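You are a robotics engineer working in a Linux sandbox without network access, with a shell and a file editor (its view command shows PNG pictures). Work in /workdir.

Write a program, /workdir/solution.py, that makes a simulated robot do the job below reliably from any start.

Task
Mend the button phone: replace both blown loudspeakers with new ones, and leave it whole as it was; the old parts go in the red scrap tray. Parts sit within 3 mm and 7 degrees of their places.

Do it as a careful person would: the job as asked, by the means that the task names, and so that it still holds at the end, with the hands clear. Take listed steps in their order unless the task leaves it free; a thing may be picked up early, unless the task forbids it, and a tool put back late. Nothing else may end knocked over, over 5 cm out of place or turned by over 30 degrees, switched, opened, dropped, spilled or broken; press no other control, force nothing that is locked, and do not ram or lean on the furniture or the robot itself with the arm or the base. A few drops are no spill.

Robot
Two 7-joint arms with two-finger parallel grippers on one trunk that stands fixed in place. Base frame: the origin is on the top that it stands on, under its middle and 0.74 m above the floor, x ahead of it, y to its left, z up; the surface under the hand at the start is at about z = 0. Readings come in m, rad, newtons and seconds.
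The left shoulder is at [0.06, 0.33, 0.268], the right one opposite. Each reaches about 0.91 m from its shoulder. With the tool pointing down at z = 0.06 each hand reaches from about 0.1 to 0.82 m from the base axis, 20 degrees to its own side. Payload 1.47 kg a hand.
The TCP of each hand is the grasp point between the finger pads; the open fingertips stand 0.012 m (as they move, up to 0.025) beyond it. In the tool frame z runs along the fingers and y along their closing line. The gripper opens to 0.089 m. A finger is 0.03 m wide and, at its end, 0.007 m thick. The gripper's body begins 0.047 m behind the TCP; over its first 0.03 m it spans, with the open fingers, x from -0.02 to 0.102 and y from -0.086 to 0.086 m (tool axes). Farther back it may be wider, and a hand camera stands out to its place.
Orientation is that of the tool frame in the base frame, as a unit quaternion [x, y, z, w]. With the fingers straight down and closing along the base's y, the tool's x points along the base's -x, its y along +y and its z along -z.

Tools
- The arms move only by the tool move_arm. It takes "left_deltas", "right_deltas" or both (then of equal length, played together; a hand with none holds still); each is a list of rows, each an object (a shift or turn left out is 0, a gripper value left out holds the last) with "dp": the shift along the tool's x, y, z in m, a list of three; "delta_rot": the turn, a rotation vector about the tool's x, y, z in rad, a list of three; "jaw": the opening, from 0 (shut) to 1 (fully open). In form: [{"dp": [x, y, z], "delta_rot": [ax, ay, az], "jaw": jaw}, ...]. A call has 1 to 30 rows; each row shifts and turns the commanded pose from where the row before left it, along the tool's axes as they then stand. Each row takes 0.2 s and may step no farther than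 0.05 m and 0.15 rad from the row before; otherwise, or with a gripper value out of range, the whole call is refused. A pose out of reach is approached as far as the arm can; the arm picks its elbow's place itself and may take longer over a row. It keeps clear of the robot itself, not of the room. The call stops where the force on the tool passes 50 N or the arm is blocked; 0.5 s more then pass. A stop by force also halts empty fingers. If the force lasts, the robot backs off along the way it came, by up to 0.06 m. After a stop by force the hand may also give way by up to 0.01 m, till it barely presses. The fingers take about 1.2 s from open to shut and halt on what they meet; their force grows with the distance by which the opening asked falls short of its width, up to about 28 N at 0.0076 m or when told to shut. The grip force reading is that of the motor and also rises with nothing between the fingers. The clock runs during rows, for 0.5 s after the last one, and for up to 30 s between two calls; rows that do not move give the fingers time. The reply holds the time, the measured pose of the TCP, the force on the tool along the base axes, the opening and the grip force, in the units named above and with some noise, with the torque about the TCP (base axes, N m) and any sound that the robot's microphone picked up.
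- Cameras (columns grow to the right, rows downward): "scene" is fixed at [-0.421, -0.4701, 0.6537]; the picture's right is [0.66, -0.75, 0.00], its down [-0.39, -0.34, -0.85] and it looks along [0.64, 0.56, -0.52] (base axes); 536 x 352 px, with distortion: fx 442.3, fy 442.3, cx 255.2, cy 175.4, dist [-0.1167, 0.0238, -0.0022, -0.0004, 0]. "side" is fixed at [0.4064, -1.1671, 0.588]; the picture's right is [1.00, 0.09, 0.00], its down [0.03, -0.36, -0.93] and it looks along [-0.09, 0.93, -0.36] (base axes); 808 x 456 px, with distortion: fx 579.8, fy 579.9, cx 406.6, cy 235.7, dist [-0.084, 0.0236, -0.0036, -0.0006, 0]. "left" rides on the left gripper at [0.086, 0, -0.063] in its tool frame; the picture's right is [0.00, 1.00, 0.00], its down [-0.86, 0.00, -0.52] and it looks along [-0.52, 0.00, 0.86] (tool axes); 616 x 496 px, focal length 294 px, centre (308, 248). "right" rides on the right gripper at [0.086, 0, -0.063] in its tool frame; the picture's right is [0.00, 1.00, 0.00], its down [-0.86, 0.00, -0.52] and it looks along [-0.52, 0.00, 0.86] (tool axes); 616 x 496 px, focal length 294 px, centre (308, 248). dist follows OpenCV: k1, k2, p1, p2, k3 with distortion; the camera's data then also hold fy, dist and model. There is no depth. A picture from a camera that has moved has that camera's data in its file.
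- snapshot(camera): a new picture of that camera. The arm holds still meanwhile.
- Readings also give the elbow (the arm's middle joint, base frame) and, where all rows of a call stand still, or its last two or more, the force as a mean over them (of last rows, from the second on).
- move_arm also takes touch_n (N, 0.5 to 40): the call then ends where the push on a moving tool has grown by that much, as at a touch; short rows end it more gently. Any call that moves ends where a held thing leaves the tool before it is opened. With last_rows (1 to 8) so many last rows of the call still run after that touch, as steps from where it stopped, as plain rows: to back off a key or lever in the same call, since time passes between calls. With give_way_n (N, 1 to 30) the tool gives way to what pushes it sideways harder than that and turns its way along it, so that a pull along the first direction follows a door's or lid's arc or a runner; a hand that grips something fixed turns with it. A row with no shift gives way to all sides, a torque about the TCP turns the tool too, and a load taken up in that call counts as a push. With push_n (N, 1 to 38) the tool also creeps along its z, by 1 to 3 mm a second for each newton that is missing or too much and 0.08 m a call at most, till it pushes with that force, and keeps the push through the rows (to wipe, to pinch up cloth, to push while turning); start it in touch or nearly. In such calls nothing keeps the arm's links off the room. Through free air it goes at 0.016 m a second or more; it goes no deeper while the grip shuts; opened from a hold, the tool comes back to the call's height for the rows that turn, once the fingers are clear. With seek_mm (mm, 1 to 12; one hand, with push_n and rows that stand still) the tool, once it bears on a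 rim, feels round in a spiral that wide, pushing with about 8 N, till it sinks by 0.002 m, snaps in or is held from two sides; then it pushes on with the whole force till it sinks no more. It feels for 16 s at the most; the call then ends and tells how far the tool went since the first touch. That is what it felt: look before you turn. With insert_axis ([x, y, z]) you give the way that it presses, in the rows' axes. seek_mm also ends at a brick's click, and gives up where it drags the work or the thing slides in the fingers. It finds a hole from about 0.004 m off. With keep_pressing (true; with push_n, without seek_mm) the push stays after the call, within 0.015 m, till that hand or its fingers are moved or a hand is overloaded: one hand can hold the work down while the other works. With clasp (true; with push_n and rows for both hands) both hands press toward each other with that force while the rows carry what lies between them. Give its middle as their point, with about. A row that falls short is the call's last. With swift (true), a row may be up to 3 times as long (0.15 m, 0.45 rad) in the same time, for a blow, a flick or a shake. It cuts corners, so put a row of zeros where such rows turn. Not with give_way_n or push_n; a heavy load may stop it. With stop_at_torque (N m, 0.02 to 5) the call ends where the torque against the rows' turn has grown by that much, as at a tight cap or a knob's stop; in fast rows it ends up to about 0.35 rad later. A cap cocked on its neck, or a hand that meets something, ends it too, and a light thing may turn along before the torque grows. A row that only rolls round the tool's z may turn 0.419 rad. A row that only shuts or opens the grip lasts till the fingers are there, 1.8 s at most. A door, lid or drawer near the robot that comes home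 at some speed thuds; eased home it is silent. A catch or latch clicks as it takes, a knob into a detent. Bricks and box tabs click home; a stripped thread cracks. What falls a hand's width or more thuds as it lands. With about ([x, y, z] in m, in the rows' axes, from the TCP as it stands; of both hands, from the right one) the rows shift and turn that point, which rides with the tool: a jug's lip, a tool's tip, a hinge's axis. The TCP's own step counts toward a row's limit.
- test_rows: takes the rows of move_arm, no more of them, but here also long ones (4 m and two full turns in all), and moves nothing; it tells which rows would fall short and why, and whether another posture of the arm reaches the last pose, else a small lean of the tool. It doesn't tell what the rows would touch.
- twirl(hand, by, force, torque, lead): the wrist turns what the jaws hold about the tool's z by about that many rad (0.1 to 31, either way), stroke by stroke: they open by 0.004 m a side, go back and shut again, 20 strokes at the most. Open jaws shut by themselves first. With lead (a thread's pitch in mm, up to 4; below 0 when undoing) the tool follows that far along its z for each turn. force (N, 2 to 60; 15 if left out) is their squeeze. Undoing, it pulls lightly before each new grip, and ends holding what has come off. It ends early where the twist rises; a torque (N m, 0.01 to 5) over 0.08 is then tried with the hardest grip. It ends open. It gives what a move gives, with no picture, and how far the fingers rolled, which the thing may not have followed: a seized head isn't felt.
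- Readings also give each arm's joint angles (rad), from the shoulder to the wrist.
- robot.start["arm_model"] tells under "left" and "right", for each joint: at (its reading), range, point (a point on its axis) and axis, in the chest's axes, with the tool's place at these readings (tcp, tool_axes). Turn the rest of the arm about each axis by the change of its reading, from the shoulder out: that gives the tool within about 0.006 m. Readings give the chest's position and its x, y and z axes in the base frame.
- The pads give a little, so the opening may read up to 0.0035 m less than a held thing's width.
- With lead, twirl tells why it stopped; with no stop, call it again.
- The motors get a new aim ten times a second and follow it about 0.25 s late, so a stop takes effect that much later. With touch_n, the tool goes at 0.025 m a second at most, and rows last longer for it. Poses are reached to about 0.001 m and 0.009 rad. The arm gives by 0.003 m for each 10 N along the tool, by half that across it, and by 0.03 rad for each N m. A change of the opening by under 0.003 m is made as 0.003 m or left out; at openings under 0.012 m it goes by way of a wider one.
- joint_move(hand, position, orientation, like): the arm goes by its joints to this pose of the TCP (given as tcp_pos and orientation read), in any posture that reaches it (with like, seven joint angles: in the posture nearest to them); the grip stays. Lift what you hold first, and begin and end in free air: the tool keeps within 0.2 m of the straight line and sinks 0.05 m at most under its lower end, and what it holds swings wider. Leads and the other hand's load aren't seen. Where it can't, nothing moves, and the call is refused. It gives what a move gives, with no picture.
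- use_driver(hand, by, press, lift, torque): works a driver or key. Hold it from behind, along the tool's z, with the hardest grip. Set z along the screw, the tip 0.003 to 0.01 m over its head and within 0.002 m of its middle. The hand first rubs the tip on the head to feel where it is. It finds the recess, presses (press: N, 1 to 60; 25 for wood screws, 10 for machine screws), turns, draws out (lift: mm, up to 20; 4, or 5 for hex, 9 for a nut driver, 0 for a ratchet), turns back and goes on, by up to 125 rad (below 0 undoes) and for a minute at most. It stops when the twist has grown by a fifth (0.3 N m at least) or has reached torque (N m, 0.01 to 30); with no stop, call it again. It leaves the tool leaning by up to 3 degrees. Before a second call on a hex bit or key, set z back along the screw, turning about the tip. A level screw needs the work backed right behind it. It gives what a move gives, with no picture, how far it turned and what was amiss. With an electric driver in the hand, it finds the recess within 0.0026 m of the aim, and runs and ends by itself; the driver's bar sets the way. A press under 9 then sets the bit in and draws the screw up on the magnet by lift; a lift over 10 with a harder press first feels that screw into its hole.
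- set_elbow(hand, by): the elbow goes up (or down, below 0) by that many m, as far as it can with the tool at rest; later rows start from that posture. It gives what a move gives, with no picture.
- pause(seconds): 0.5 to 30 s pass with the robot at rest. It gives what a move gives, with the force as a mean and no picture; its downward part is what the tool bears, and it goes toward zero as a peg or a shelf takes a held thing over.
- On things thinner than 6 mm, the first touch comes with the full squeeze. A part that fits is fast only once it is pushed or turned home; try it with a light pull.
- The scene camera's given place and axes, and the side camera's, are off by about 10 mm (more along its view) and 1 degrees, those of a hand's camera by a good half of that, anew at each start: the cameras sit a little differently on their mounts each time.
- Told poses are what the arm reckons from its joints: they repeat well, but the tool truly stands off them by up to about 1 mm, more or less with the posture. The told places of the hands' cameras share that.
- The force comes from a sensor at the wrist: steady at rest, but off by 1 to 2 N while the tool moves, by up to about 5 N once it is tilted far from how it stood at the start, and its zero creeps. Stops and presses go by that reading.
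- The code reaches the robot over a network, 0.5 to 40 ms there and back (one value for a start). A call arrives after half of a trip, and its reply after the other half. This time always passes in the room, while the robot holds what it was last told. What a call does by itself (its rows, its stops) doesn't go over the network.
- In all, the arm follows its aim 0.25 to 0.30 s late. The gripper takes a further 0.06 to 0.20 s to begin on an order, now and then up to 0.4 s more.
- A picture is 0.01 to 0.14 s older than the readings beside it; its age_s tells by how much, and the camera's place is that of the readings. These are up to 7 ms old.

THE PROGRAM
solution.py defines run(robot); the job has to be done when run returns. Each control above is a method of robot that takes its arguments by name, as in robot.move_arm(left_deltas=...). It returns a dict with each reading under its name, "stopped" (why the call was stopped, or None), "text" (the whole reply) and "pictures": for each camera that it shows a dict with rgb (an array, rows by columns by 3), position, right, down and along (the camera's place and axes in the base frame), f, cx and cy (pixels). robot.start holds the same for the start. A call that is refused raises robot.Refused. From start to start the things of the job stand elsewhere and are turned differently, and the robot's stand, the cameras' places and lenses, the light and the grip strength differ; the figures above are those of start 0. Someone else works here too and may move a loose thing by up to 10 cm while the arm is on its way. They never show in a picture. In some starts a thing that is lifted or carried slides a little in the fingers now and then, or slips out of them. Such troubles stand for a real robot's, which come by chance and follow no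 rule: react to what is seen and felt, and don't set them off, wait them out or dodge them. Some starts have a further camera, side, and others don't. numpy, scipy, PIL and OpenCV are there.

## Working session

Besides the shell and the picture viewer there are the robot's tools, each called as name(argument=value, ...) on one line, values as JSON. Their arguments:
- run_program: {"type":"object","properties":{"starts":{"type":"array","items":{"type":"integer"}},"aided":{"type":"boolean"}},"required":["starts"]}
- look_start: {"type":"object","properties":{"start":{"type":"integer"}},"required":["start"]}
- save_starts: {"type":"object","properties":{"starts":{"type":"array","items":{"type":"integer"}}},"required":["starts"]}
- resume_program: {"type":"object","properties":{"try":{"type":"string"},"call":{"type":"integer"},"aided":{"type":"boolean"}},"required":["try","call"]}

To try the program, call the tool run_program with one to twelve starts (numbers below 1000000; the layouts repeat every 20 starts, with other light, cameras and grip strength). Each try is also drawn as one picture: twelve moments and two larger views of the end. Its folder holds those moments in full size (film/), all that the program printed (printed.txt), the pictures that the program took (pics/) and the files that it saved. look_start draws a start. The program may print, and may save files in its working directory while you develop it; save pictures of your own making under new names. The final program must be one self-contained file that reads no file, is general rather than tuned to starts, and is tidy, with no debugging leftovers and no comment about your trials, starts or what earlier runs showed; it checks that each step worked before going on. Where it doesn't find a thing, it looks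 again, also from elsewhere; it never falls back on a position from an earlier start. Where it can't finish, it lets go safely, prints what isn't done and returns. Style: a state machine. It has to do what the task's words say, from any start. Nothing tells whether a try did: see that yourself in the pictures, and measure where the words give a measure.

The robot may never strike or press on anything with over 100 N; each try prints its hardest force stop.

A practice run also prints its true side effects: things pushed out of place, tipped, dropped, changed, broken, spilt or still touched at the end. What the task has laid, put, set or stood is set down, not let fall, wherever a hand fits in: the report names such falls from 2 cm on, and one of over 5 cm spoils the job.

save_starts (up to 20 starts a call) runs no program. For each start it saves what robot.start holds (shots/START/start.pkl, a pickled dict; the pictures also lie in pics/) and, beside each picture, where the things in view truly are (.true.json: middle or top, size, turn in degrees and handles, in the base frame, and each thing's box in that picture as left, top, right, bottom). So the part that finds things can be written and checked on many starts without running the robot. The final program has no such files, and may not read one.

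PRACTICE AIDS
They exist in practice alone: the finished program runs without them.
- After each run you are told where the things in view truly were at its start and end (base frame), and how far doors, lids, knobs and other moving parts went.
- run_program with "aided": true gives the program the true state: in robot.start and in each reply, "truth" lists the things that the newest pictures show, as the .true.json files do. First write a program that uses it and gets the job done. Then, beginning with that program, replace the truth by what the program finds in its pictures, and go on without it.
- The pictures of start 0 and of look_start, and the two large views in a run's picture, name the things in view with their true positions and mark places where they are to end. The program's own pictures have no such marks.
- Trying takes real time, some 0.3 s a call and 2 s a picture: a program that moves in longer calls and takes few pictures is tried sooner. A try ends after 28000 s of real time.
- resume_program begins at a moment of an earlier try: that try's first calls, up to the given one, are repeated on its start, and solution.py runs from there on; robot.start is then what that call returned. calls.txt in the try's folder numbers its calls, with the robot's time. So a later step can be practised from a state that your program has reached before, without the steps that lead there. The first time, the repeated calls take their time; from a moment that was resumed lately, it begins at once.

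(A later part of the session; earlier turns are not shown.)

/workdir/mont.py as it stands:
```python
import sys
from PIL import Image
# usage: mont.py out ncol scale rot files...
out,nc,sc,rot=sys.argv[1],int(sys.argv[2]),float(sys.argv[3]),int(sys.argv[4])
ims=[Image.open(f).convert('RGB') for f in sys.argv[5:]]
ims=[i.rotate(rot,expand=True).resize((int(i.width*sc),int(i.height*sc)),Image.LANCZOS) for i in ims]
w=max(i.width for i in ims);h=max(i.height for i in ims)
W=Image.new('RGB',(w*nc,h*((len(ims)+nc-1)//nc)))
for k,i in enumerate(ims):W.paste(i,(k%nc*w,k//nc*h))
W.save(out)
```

run_program(starts=[1010,1011,1012,1013,1014,1015,1016,1017,1018,1019,1020,1021])

```text
start 1010: the program ran to its end; ended at 314 s after 235 calls; force stops 0; side effects: none; picture: runs/061_start1010/film.png
truly, at the start (base frame, m): new loudspeaker middle [0.186, 0.137, 0.005], turned -75.0 degrees; new loudspeaker middle [0.151, 0.094, 0.005], turned 78.0 degrees; button phone body middle [0.275, 0.16, 0.024], turned -90.0 degrees; green back cover middle [0.275, 0.16, 0.038], turned -90.0 degrees; red scrap tray top [0.275, -0.225, 0.004], turned -90.0 degrees; button phone leaflet middle [0.511, 0.062, 0.133], turned -97.0 degrees; spares board middle [0.275, -0.06, 0.004], turned -90.0 degrees; red scrap tray middle [0.275, -0.225, 0.013], turned -90.0 degrees
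truly, at the end (base frame, m): new loudspeaker middle [0.275, 0.111, 0.033], turned -170.0 degrees; new loudspeaker middle [0.275, 0.209, 0.033], turned 78.0 degrees; button phone body middle [0.275, 0.16, 0.024], turned -90.0 degrees; green back cover middle [0.275, 0.16, 0.038], turned -90.0 degrees; blown loudspeaker middle [0.268, -0.229, 0.009], turned -90.0 degrees; blown loudspeaker middle [0.268, -0.193, 0.009], turned -90.0 degrees; red scrap tray top [0.275, -0.225, 0.004], turned -90.0 degrees; button phone leaflet middle [0.511, 0.062, 0.133], turned -97.0 degrees; spares board middle [0.275, -0.06, 0.004], turned -90.0 degrees
done: lay aside the back cover
done: lay aside the battery
done: lay aside the inner cover
done: scrap the blown loudspeaker
done: scrap the blown loudspeaker
done: fit the new loudspeaker
done: fit the new loudspeaker
done: fit the inner cover
done: fit the battery
done: fit the back cover

start 1011: the program ran to its end; ended at 416 s after 282 calls; force stops 0; side effects: none; picture: runs/061_start1011/film.png
truly, at the start (base frame, m): new loudspeaker middle [0.356, 0.199, 0.005], turned 13.0 degrees; new loudspeaker middle [0.323, -0.024, 0.013], turned -29.0 degrees; button phone body middle [0.275, 0.16, 0.024], turned -90.0 degrees; green back cover middle [0.275, 0.16, 0.038], turned -90.0 degrees; red scrap tray top [0.275, -0.225, 0.004], turned -90.0 degrees; button phone leaflet middle [0.605, 0.138, 0.133], turned -107.0 degrees; spares board middle [0.287, -0.063, 0.004], turned -90.0 degrees; red scrap tray middle [0.275, -0.225, 0.013], turned -90.0 degrees
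truly, at the end (base frame, m): new loudspeaker middle [0.275, 0.209, 0.033], turned 17.0 degrees; button phone body middle [0.275, 0.16, 0.024], turned -90.0 degrees; green back cover middle [0.275, 0.16, 0.038], turned -90.0 degrees; blown loudspeaker middle [0.267, -0.23, 0.009], turned -90.0 degrees; blown loudspeaker middle [0.268, -0.193, 0.009], turned -90.0 degrees; red scrap tray top [0.275, -0.225, 0.004], turned -90.0 degrees; spares board middle [0.287, -0.063, 0.004], turned -90.0 degrees; button phone leaflet middle [0.605, 0.138, 0.133], turned -107.0 degrees
done: lay aside the back cover
done: lay aside the battery
trouble: stopped in row 6 (left hand): the held thing left the tool; the commanded pose is now the measured one
trouble: the inner cover had to be pushed clear
done: lay aside the inner cover
done: scrap the blown loudspeaker
done: scrap the blown loudspeaker
done: fit the new loudspeaker
done: fit the new loudspeaker
trouble: the fingers missed the inner cover
done: fit the inner cover
done: fit the battery
done: fit the back cover

start 1012: the program ran to its end; ended at 305 s after 252 calls; force stops 0; side effects: none; picture: runs/061_start1012/film.png
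truly, at the start (base frame, m): new loudspeaker middle [0.361, 0.014, 0.005], turned 125.0 degrees; new loudspeaker middle [0.154, 0.052, 0.005], turned 47.0 degrees; button phone body middle [0.275, 0.16, 0.024], turned -90.0 degrees; green back cover middle [0.275, 0.16, 0.038], turned -90.0 degrees; red scrap tray top [0.275, -0.225, 0.004], turned -90.0 degrees; button phone leaflet middle [0.516, 0.041, 0.133], turned -98.0 degrees; spares board middle [0.275, -0.06, 0.004], turned -90.0 degrees; red scrap tray middle [0.275, -0.225, 0.013], turned -90.0 degrees
truly, at the end (base frame, m): new loudspeaker middle [0.275, 0.209, 0.033], turned -160.0 degrees; new loudspeaker middle [0.275, 0.11, 0.033], turned 59.0 degrees; button phone body middle [0.275, 0.16, 0.024], turned -90.0 degrees; green back cover middle [0.275, 0.16, 0.038], turned -90.0 degrees; blown loudspeaker middle [0.269, -0.233, 0.009], turned -89.0 degrees; blown loudspeaker middle [0.269, -0.193, 0.009], turned -90.0 degrees; red scrap tray top [0.275, -0.225, 0.004], turned -90.0 degrees; button phone leaflet middle [0.516, 0.041, 0.133], turned -98.0 degrees; spares board middle [0.275, -0.06, 0.004], turned -90.0 degrees
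done: lay aside the back cover
done: lay aside the battery
done: lay aside the inner cover
done: scrap the blown loudspeaker
done: scrap the blown loudspeaker
done: fit the new loudspeaker
trouble: the fingers missed the new loudspeaker
done: fit the new loudspeaker
done: fit the inner cover
done: fit the battery
done: fit the back cover

start 1013: the program ran to its end; ended at 289 s after 236 calls; force stops 0; side effects: none; picture: runs/061_start1013/film.png
truly, at the start (base frame, m): new loudspeaker middle [0.391, -0.107, 0.005], turned 121.0 degrees; new loudspeaker middle [0.308, 0.01, 0.005], turned 41.0 degrees; button phone body middle [0.225, 0.11, 0.024], turned -90.0 degrees; green back cover middle [0.225, 0.11, 0.038], turned -90.0 degrees; red scrap tray top [0.225, -0.275, 0.004], turned -90.0 degrees; button phone leaflet middle [0.501, 0.225, 0.133], turned -79.0 degrees; spares board middle [0.225, -0.11, 0.004], turned -90.0 degrees; red scrap tray middle [0.225, -0.275, 0.013], turned -90.0 degrees
truly, at the end (base frame, m): new loudspeaker middle [0.225, 0.061, 0.033], turned 127.0 degrees; new loudspeaker middle [0.225, 0.159, 0.033], turned 46.0 degrees; button phone body middle [0.225, 0.11, 0.024], turned -90.0 degrees; green back cover middle [0.225, 0.11, 0.038], turned -90.0 degrees; blown loudspeaker middle [0.217, -0.282, 0.009], turned -90.0 degrees; blown loudspeaker middle [0.219, -0.245, 0.009], turned -90.0 degrees; red scrap tray top [0.225, -0.275, 0.004], turned -90.0 degrees; spares board middle [0.225, -0.11, 0.004], turned -90.0 degrees; button phone leaflet middle [0.501, 0.225, 0.133], turned -79.0 degrees; mug middle [0.64, -0.51, 0.048], turned 50.0 degrees
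done: lay aside the back cover
done: lay aside the battery
done: lay aside the inner cover
done: scrap the blown loudspeaker
done: scrap the blown loudspeaker
done: fit the new loudspeaker
done: fit the new loudspeaker
done: fit the inner cover
done: fit the battery
done: fit the back cover

start 1014: the program ran to its end; ended at 327 s after 266 calls; force stops 0; side effects: none; picture: runs/061_start1014/film.png
truly, at the start (base frame, m): new loudspeaker middle [0.16, -0.091, 0.005], turned -159.0 degrees; new loudspeaker middle [0.423, -0.035, 0.009], turned -114.0 degrees; button phone body middle [0.275, 0.16, 0.024], turned -90.0 degrees; green back cover middle [0.275, 0.16, 0.038], turned -90.0 degrees; red scrap tray top [0.275, -0.225, 0.004], turned -90.0 degrees; spares board middle [0.345, -0.017, 0.004], turned -61.0 degrees; button phone leaflet middle [0.629, 0.181, 0.133], turned -90.0 degrees; red scrap tray middle [0.275, -0.225, 0.013], turned -90.0 degrees
truly, at the end (base frame, m): new loudspeaker middle [0.275, 0.111, 0.033], turned -146.0 degrees; new loudspeaker middle [0.275, 0.209, 0.033], turned 142.0 degrees; button phone body middle [0.275, 0.16, 0.024], turned -90.0 degrees; green back cover middle [0.275, 0.16, 0.038], turned -90.0 degrees; blown loudspeaker middle [0.268, -0.233, 0.009], turned -89.0 degrees; blown loudspeaker middle [0.267, -0.193, 0.009], turned -90.0 degrees; red scrap tray top [0.275, -0.225, 0.004], turned -90.0 degrees; spares board middle [0.345, -0.017, 0.004], turned -61.0 degrees; button phone leaflet middle [0.629, 0.181, 0.133], turned -90.0 degrees
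done: lay aside the back cover
done: lay aside the battery
done: lay aside the inner cover
done: scrap the blown loudspeaker
done: scrap the blown loudspeaker
done: fit the new loudspeaker
trouble: the new loudspeaker sits badly between the fingers
done: lay aside the new loudspeaker
done: fit the new loudspeaker
done: fit the inner cover
done: fit the battery
done: fit the back cover

start 1015: the program ran to its end; ended at 298 s after 240 calls; force stops 0; side effects: none; picture: runs/061_start1015/film.png
truly, at the start (base frame, m): new loudspeaker middle [0.205, -0.085, 0.013], turned -148.0 degrees; new loudspeaker middle [0.13, -0.007, 0.013], turned -97.0 degrees; button phone body middle [0.275, 0.16, 0.024], turned -90.0 degrees; green back cover middle [0.275, 0.16, 0.038], turned -90.0 degrees; red scrap tray top [0.275, -0.225, 0.004], turned -90.0 degrees; button phone leaflet middle [0.588, 0.273, 0.133], turned -89.0 degrees; red scrap tray middle [0.275, -0.225, 0.013], turned -90.0 degrees; spares board middle [0.172, -0.045, 0.004], turned -101.0 degrees
truly, at the end (base frame, m): new loudspeaker middle [0.275, 0.112, 0.033], turned 134.0 degrees; new loudspeaker middle [0.275, 0.209, 0.033], turned -149.0 degrees; button phone body middle [0.275, 0.16, 0.024], turned -90.0 degrees; green back cover middle [0.275, 0.16, 0.038], turned -90.0 degrees; blown loudspeaker middle [0.267, -0.233, 0.009], turned -90.0 degrees; blown loudspeaker middle [0.267, -0.192, 0.009], turned -89.0 degrees; red scrap tray top [0.275, -0.225, 0.004], turned -90.0 degrees; spares board middle [0.172, -0.045, 0.004], turned -101.0 degrees; button phone leaflet middle [0.588, 0.273, 0.133], turned -89.0 degrees; mug middle [0.69, -0.46, 0.048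], turned 50.0 degrees
done: lay aside the back cover
done: lay aside the battery
done: lay aside the inner cover
done: scrap the blown loudspeaker
done: scrap the blown loudspeaker
done: fit the new loudspeaker
done: fit the new loudspeaker
done: fit the inner cover
done: fit the battery
done: fit the back cover

start 1016: the program ran to its end; ended at 376 s after 280 calls; force stops 0; side effects: none; picture: runs/061_start1016/film.png
truly, at the start (base frame, m): new loudspeaker middle [0.333, 0.015, 0.01], turned -157.0 degrees; new loudspeaker middle [0.353, -0.153, 0.005], turned 105.0 degrees; button phone body middle [0.175, 0.16, 0.024], turned -90.0 degrees; green back cover middle [0.175, 0.16, 0.038], turned -90.0 degrees; red scrap tray top [0.175, -0.225, 0.004], turned -90.0 degrees; button phone leaflet middle [0.426, 0.297, 0.133], turned -89.0 degrees; spares board middle [0.286, -0.017, 0.004], turned -60.0 degrees
truly, at the end (base frame, m): new loudspeaker middle [0.175, 0.111, 0.033], turned -173.0 degrees; new loudspeaker middle [0.175, 0.208, 0.033], turned 126.0 degrees; button phone body middle [0.175, 0.16, 0.024], turned -90.0 degrees; green back cover middle [0.175, 0.16, 0.038], turned -90.0 degrees; blown loudspeaker middle [0.17, -0.233, 0.009], turned -91.0 degrees; blown loudspeaker middle [0.169, -0.193, 0.009], turned -90.0 degrees; red scrap tray top [0.175, -0.225, 0.004], turned -90.0 degrees; spares board middle [0.286, -0.017, 0.004], turned -60.0 degrees; button phone leaflet middle [0.426, 0.297, 0.133], turned -89.0 degrees; mug middle [0.59, -0.46, 0.048], turned 50.0 degrees
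done: lay aside the back cover
done: lay aside the battery
done: lay aside the inner cover
done: scrap the blown loudspeaker
done: scrap the blown loudspeaker
trouble: the new loudspeaker sits badly between the fingers
done: lay aside the new loudspeaker
done: fit the new loudspeaker
done: fit the new loudspeaker
done: fit the inner cover
done: fit the battery
done: fit the back cover

start 1017: the program ran to its end; ended at 341 s after 254 calls; force stops 0; side effects: none; picture: runs/061_start1017/film.png
truly, at the start (base frame, m): new loudspeaker middle [0.131, 0.066, 0.005], turned -13.0 degrees; new loudspeaker middle [0.349, 0.124, 0.005], turned -175.0 degrees; button phone body middle [0.275, 0.16, 0.024], turned -90.0 degrees; green back cover middle [0.275, 0.16, 0.038], turned -90.0 degrees; red scrap tray top [0.275, -0.225, 0.004], turned -90.0 degrees; button phone leaflet middle [0.517, 0.091, 0.133], turned -98.0 degrees; spares board middle [0.275, -0.06, 0.004], turned -90.0 degrees; red scrap tray middle [0.275, -0.225, 0.013], turned -90.0 degrees
truly, at the end (base frame, m): new loudspeaker middle [0.275, 0.209, 0.033], turned -92.0 degrees; button phone body middle [0.275, 0.16, 0.024], turned -90.0 degrees; green back cover middle [0.275, 0.16, 0.038], turned -90.0 degrees; blown loudspeaker middle [0.269, -0.23, 0.009], turned -89.0 degrees; blown loudspeaker middle [0.268, -0.193, 0.009], turned -89.0 degrees; red scrap tray top [0.275, -0.225, 0.004], turned -90.0 degrees; button phone leaflet middle [0.517, 0.091, 0.133], turned -98.0 degrees; spares board middle [0.275, -0.06, 0.004], turned -90.0 degrees
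done: lay aside the back cover
done: lay aside the battery
done: lay aside the inner cover
done: scrap the blown loudspeaker
done: scrap the blown loudspeaker
trouble: the fingers missed the new loudspeaker
done: fit the new loudspeaker
done: fit the new loudspeaker
done: fit the inner cover
done: fit the battery
done: fit the back cover

start 1018: the program ran to its end; ended at 321 s after 244 calls; force stops 0; side effects: none; picture: runs/061_start1018/film.png
truly, at the start (base frame, m): new loudspeaker middle [0.212, -0.064, 0.013], turned -59.0 degrees; new loudspeaker middle [0.047, 0.096, 0.005], turned 79.0 degrees; button phone body middle [0.225, 0.16, 0.024], turned -90.0 degrees; green back cover middle [0.225, 0.16, 0.038], turned -90.0 degrees; red scrap tray top [0.225, -0.225, 0.004], turned -90.0 degrees; button phone leaflet middle [0.547, 0.143, 0.133], turned -104.0 degrees; spares board middle [0.247, -0.045, 0.004], turned -78.0 degrees; red scrap tray middle [0.225, -0.225, 0.013], turned -90.0 degrees; mug middle [0.64, -0.46, 0.048], turned 50.0 degrees
truly, at the end (base frame, m): new loudspeaker middle [0.224, 0.111, 0.033], turned -54.0 degrees; new loudspeaker middle [0.225, 0.208, 0.033], turned -55.0 degrees; button phone body middle [0.225, 0.16, 0.024], turned -90.0 degrees; green back cover middle [0.225, 0.16, 0.038], turned -90.0 degrees; red scrap tray top [0.225, -0.225, 0.004], turned -90.0 degrees; spares board middle [0.247, -0.045, 0.004], turned -78.0 degrees; button phone leaflet middle [0.547, 0.143, 0.133], turned -104.0 degrees; mug middle [0.64, -0.46, 0.048], turned 50.0 degrees
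done: lay aside the back cover
done: lay aside the battery
trouble: the inner cover found no level ground to stand on
done: lay aside the inner cover
done: scrap the blown loudspeaker
done: scrap the blown loudspeaker
done: fit the new loudspeaker
done: fit the new loudspeaker
done: fit the inner cover
done: fit the battery
done: fit the back cover

start 1019: the program ran to its end; ended at 323 s after 248 calls; force stops 0; side effects: none; picture: runs/061_start1019/film.png
truly, at the start (base frame, m): new loudspeaker middle [0.372, 0.121, 0.005], turned 83.0 degrees; new loudspeaker middle [0.138, -0.026, 0.005], turned -32.0 degrees; button phone body middle [0.275, 0.16, 0.024], turned -90.0 degrees; green back cover middle [0.275, 0.16, 0.038], turned -90.0 degrees; red scrap tray top [0.275, -0.225, 0.004], turned -90.0 degrees; button phone leaflet middle [0.51, 0.07, 0.133], turned -89.0 degrees; spares board middle [0.275, -0.06, 0.004], turned -90.0 degrees; red scrap tray middle [0.275, -0.225, 0.013], turned -90.0 degrees
truly, at the end (base frame, m): new loudspeaker middle [0.275, 0.209, 0.033], turned 166.0 degrees; new loudspeaker middle [0.275, 0.111, 0.033], turned -67.0 degrees; button phone body middle [0.275, 0.16, 0.024], turned -90.0 degrees; green back cover middle [0.275, 0.16, 0.038], turned -90.0 degrees; blown loudspeaker middle [0.268, -0.232, 0.009], turned -89.0 degrees; blown loudspeaker middle [0.268, -0.193, 0.009], turned -89.0 degrees; red scrap tray top [0.275, -0.225, 0.004], turned -90.0 degrees; button phone leaflet middle [0.51, 0.07, 0.133], turned -89.0 degrees; spares board middle [0.275, -0.06, 0.004], turned -90.0 degrees
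done: lay aside the back cover
done: lay aside the battery
done: lay aside the inner cover
done: scrap the blown loudspeaker
done: scrap the blown loudspeaker
done: fit the new loudspeaker
done: fit the new loudspeaker
done: fit the inner cover
trouble: stopped in row 3 (left hand): the held thing left the tool; the commanded pose is now the measured one
done: lay aside the battery
done: fit the battery
done: fit the back cover

start 1020: the program ran to its end; ended at 285 s after 234 calls; force stops 0; side effects: none; picture: runs/061_start1020/film.png
truly, at the start (base frame, m): new loudspeaker middle [0.397, 0.078, 0.005], turned 174.0 degrees; button phone body middle [0.275, 0.16, 0.024], turned -90.0 degrees; green back cover middle [0.275, 0.16, 0.038], turned -90.0 degrees; red scrap tray top [0.275, -0.225, 0.004], turned -90.0 degrees; spares board middle [0.275, -0.06, 0.004], turned -90.0 degrees; red scrap tray middle [0.275, -0.225, 0.013], turned -90.0 degrees; button phone leaflet middle [0.638, 0.102, 0.133], turned -96.0 degrees
truly, at the end (base frame, m): new loudspeaker middle [0.275, 0.209, 0.033], turned 167.0 degrees; button phone body middle [0.275, 0.16, 0.024], turned -90.0 degrees; green back cover middle [0.275, 0.16, 0.038], turned -90.0 degrees; spares board middle [0.275, -0.06, 0.004], turned -90.0 degrees; button phone leaflet middle [0.638, 0.102, 0.133], turned -96.0 degrees
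done: lay aside the back cover
done: lay aside the battery
done: lay aside the inner cover
done: scrap the blown loudspeaker
done: scrap the blown loudspeaker
done: fit the new loudspeaker
done: fit the new loudspeaker
done: fit the inner cover
done: fit the battery
done: fit the back cover

start 1021: the program ran to its end; ended at 294 s after 238 calls; force stops 0; side effects: none; picture: runs/061_start1021/film.png
truly, at the start (base frame, m): new loudspeaker middle [0.368, 0.085, 0.005], turned 137.0 degrees; new loudspeaker middle [0.327, -0.031, 0.013], turned 176.0 degrees; button phone body middle [0.275, 0.16, 0.024], turned -90.0 degrees; green back cover middle [0.275, 0.16, 0.038], turned -90.0 degrees; red scrap tray top [0.275, -0.225, 0.004], turned -90.0 degrees; button phone leaflet middle [0.525, 0.102, 0.133], turned -94.0 degrees; spares board middle [0.273, -0.059, 0.004], turned -105.0 degrees; red scrap tray middle [0.275, -0.225, 0.013], turned -90.0 degrees
truly, at the end (base frame, m): new loudspeaker middle [0.275, 0.209, 0.033], turned -130.0 degrees; new loudspeaker middle [0.275, 0.111, 0.033], turned -89.0 degrees; button phone body middle [0.275, 0.16, 0.024], turned -90.0 degrees; green back cover middle [0.275, 0.16, 0.038], turned -90.0 degrees; blown loudspeaker middle [0.267, -0.23, 0.009], turned -89.0 degrees; blown loudspeaker middle [0.268, -0.192, 0.009], turned -90.0 degrees; red scrap tray top [0.275, -0.225, 0.004], turned -90.0 degrees; button phone leaflet middle [0.525, 0.102, 0.133], turned -94.0 degrees; spares board middle [0.273, -0.059, 0.004], turned -105.0 degrees
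done: lay aside the back cover
done: lay aside the battery
done: lay aside the inner cover
done: scrap the blown loudspeaker
done: scrap the blown loudspeaker
done: fit the new loudspeaker
done: fit the new loudspeaker
done: fit the inner cover
done: fit the battery
done: fit the back cover
```

```bash
cd /workdir; ls runs/061_start1020/pics | grep png | tr '\n' ' '; echo; ls runs/061_start1020/film; grep -n "snapshot" runs/061_start1020/calls.txt | cut -c1-80 | tail -24; grep -c snap runs/061_start1020/calls.txt; head -c 600 runs/061_start1020/calls.txt
```

```text
000_left.png 000_right.png 000_scene.png 000_side.png 007_left.png 010_left.png 011_right.png 013_right.png 022_left.png 025_left.png 029_left.png 033_left.png 036_left.png 039_left.png 043_left.png 053_left.png 064_left.png 075_left.png 085_left.png 096_left.png 107_left.png 118_left.png 127_left.png 130_left.png 141_left.png 150_left.png 153_left.png 162_left.png 173_left.png 177_left.png 186_left.png 197_left.png 200_left.png 209_left.png 217_left.png 222_left.png 225_left.png 234_left.png 242_left.png 245_left.png 254_left.png 261_left.png 267_left.png 
00_0s.png
01_20s.png
02_37s.png
03_62s.png
04_80s.png
05_97s.png
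06_116s.png
07_140s.png
08_168s.png
09_210s.png
10_247s.png
11_285s.png
81:81 95.2 s snapshot
90:90 106.3 s snapshot
99:99 116.5 s snapshot
107:107 126.0 s snapshot
110:110 129.5 s snapshot
119:119 140.4 s snapshot
127:127 150.2 s snapshot
130:130 153.5 s snapshot
138:138 165.8 s snapshot
148:148 176.0 s snapshot
151:151 177.9 s snapshot
159:159 190.5 s snapshot
169:169 200.7 s snapshot
172:172 202.8 s snapshot
180:180 213.1 s snapshot
187:187 221.8 s snapshot
192:192 230.6 s snapshot
195:195 232.5 s snapshot
203:203 242.4 s snapshot
210:210 250.9 s snapshot
213:213 252.8 s snapshot
221:221 262.7 s snapshot
228:228 274.3 s snapshot
233:233 283.4 s snapshot
39
1 1.7 s set_elbow
2 2.6 s move_arm
3 3.4 s move_arm
4 4.7 s joint_move
5 6.2 s joint_move
6 6.2 s snapshot
7 14.8 s move_arm
8 14.8 s snapshot
9 14.8 s snapshot
10 16.6 s move_arm
11 16.6 s snapshot
12 18.0 s move_arm
13 19.8 s joint_move
14 20.5 s move_arm
15 23.4 s joint_move
16 23.4 s test_rows
17 27.2 s move_arm
18 27.2 s snapshot
19 27.4 s test_rows
20 30.2 s move_arm
21 30.2 s snapshot
22 30.4 s test_rows
23 32.3 s move_arm
24 32.3 s snapshot
25 32.4 s test_rows
26 37.4 s move_arm
27 37.4 s snapshot
28 37.5 s test_rows
29 40.3 s move_arm
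30 40.3 s snapshot
31 40.5 s test_rows
32 42.0 s m
```

View /workdir/runs/061_start1020/film.png

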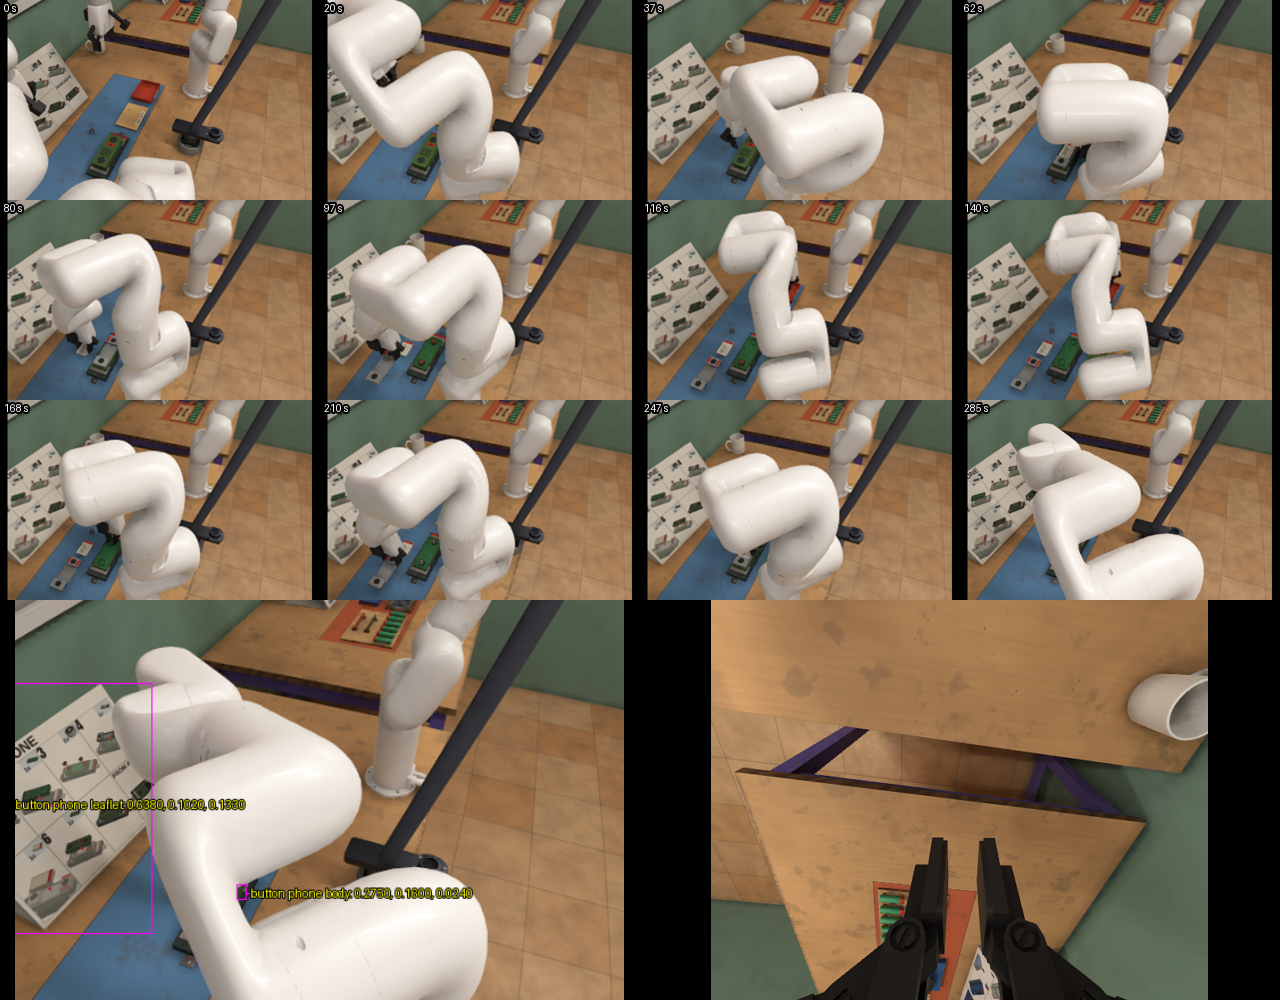

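```bash
cd /workdir; cat > tmp/chk.py <<'P'
import sys,glob,cv2,numpy as np
rows=[]
for r in sys.argv[1:]:
    fs=[f for f in sorted(glob.glob(f'/workdir/runs/{r}/pics/*.png')) if '000_' not in f.split('/')[-1]]
    ims=[cv2.imread(f) for f in fs]
    def area(t): return np.array([t(*(i.astype(float).transpose(2,0,1)[::-1]+1)).mean() for i in ims])
    red=area(lambda r,g,b:(r>1.9*g)&(g<1.6*b)&(r>35)); pcb=area(lambda r,g,b:(g>1.7*r)&(g>1.3*b)&(g>25))
    it=max(i for i in range(len(ims)) if red[i]>0.5*red.max())
    ip=max(i for i in range(len(ims)) if pcb[i]>0.6*pcb.max())
    tiles=[]
    for i in (it,ip,len(ims)-5,len(ims)-1):
        t=cv2.resize(ims[i][:440,88:528],(250,250),interpolation=cv2.INTER_AREA); cv2.putText(t,r[9:]+' '+fs[i].split('/')[-1][:3],(3,14),0,0.5,(255,255,255),1); tiles.append(t)
    rows.append(np.vstack(tiles))
cv2.imwrite('/workdir/tmp/chk.png',np.hstack(rows))
P
python tmp/chk.py 061_start1010 061_start1011 061_start1012 061_start1013 061_start1014 061_start1015; cp tmp/chk.png tmp/chk_a.png;  python tmp/chk.py 061_start1016 061_start1017 061_start1018 061_start1019 061_start1020 061_start1021; cp tmp/chk.png tmp/chk_b.png
```

```text
(no output)
```

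View /workdir/tmp/chk_a.png

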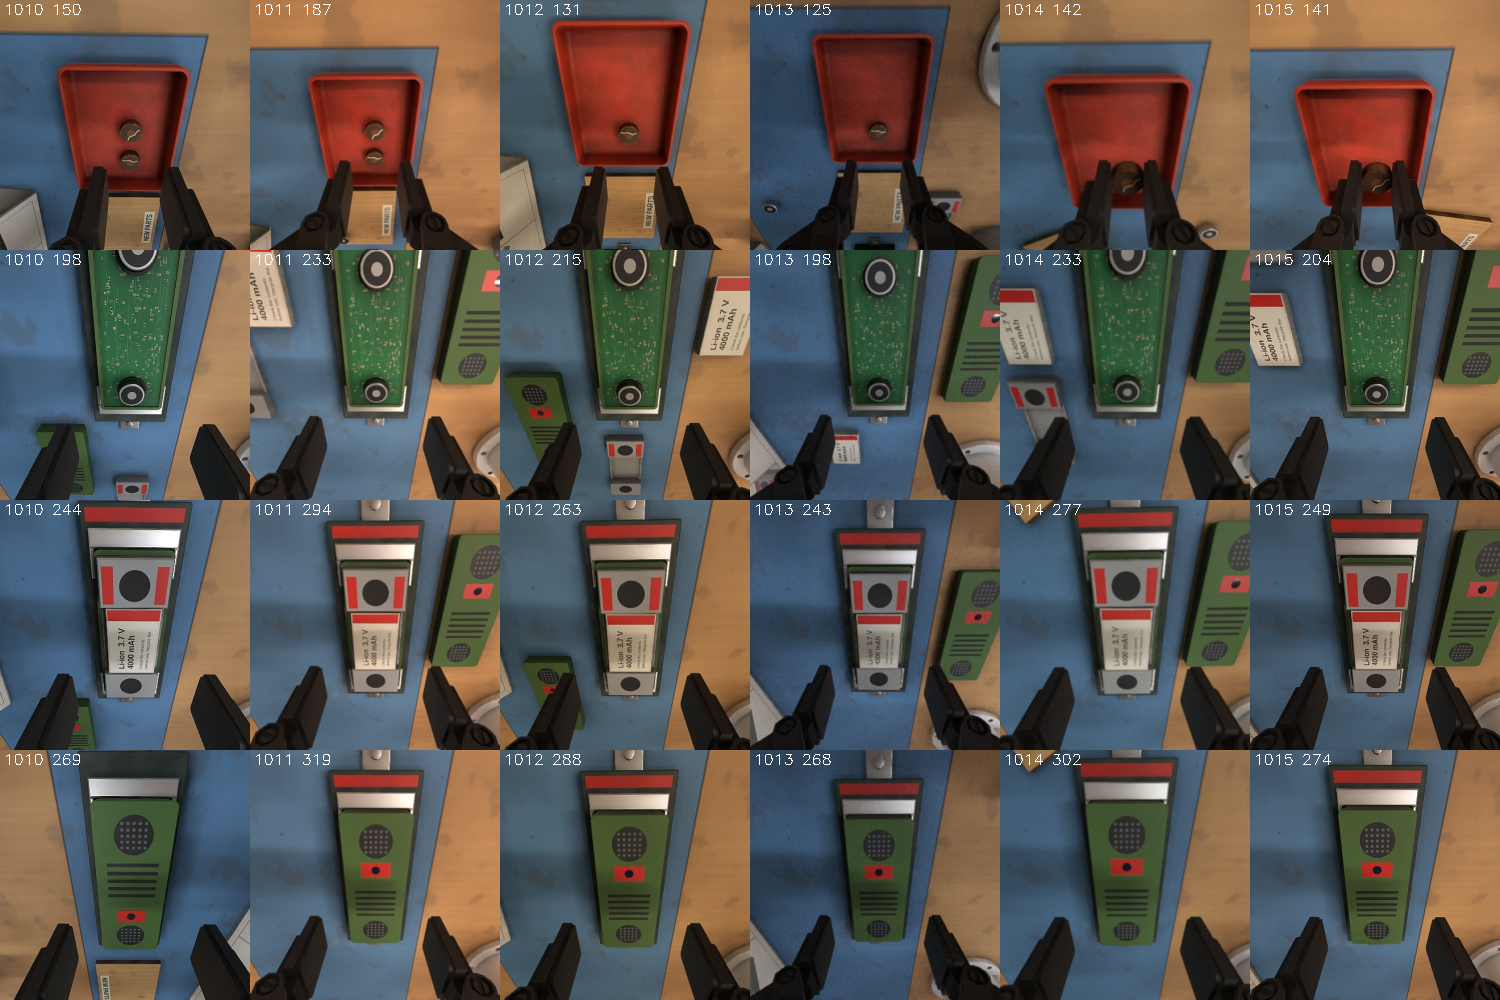

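View /workdir/tmp/chk_b.png

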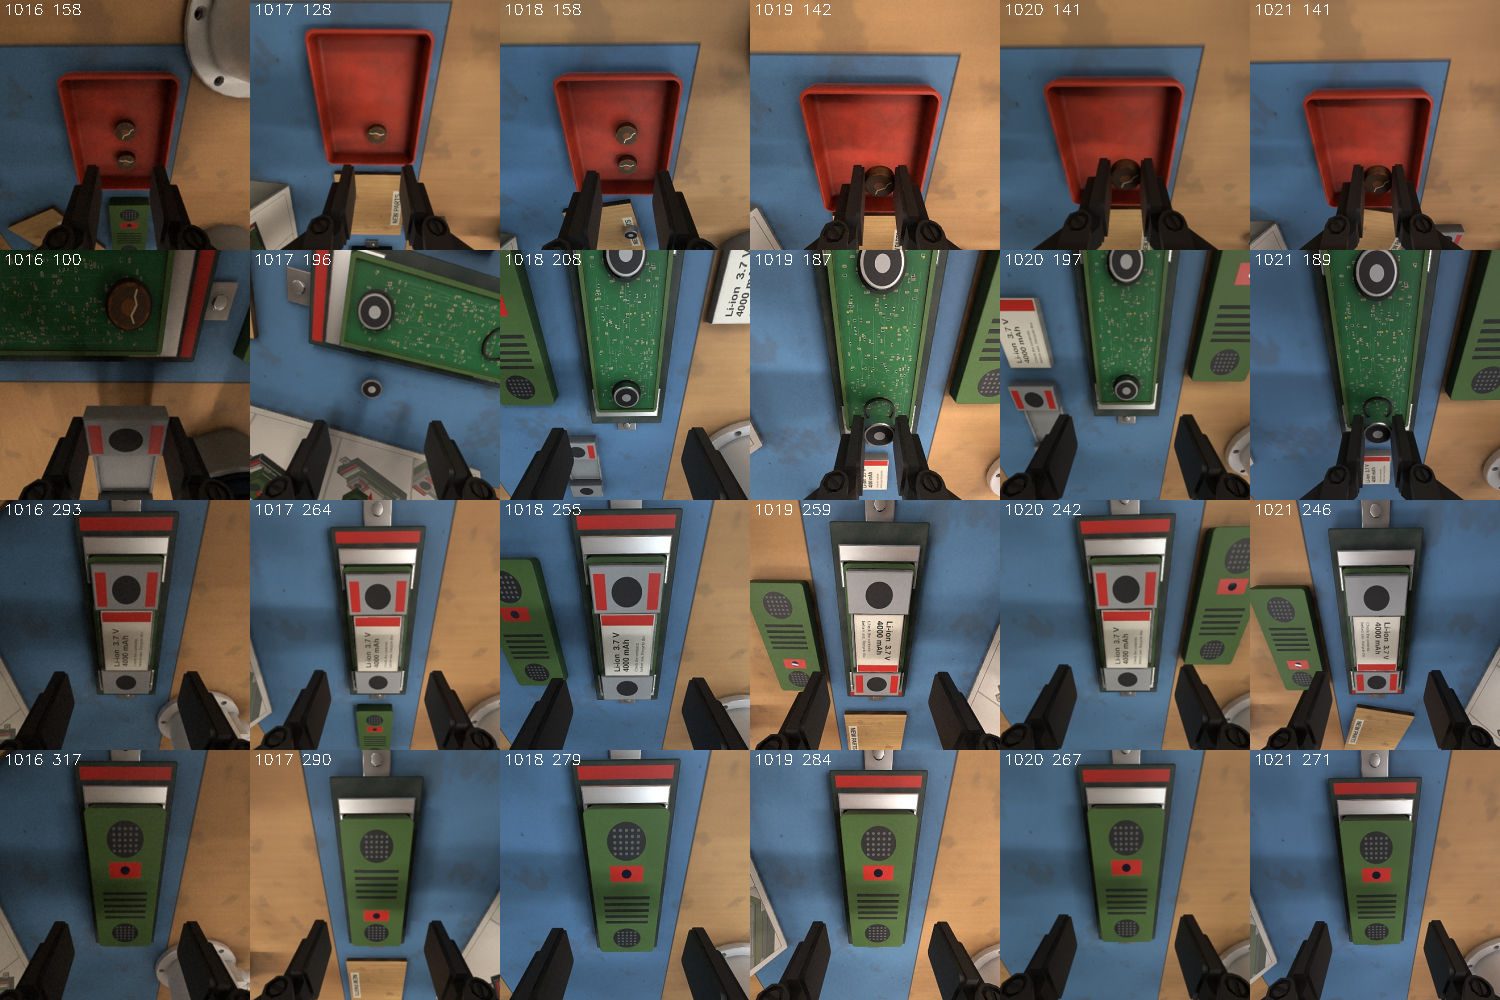

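```bash
cd /workdir; ls runs/061_start1017/pics | grep png | tr '\n' ' ' | cut -c330-; ls runs/061_start1018/pics | grep png | tr '\n' ' ' | cut -c150-380; a=$(ls runs/061_start1017/pics/*.png | tail -12 | head -1); b=$(ls runs/061_start1018/pics/*.png | sed -n '19,22p'); python mont.py tmp/show.png 3 0.7 0 runs/061_start1020/pics/150_left.png $a $b; echo $a $b
```

```text
151_left.png 154_left.png 164_left.png 168_left.png 172_left.png 182_left.png 193_left.png 196_left.png 205_left.png 219_left.png 223_left.png 231_left.png 239_left.png 244_left.png 248_left.png 256_left.png 264_left.png 267_left.png 276_left.png 284_left.png 290_left.png 
3_left.png 036_left.png 040_left.png 043_left.png 054_left.png 064_left.png 075_left.png 086_left.png 097_left.png 105_left.png 116_left.png 126_left.png 135_left.png 139_left.png 149_left.png 158_left.png 161_left.png 170_left.png
runs/061_start1017/pics/219_left.png runs/061_start1018/pics/086_left.png runs/061_start1018/pics/097_left.png runs/061_start1018/pics/105_left.png runs/061_start1018/pics/116_left.png
```

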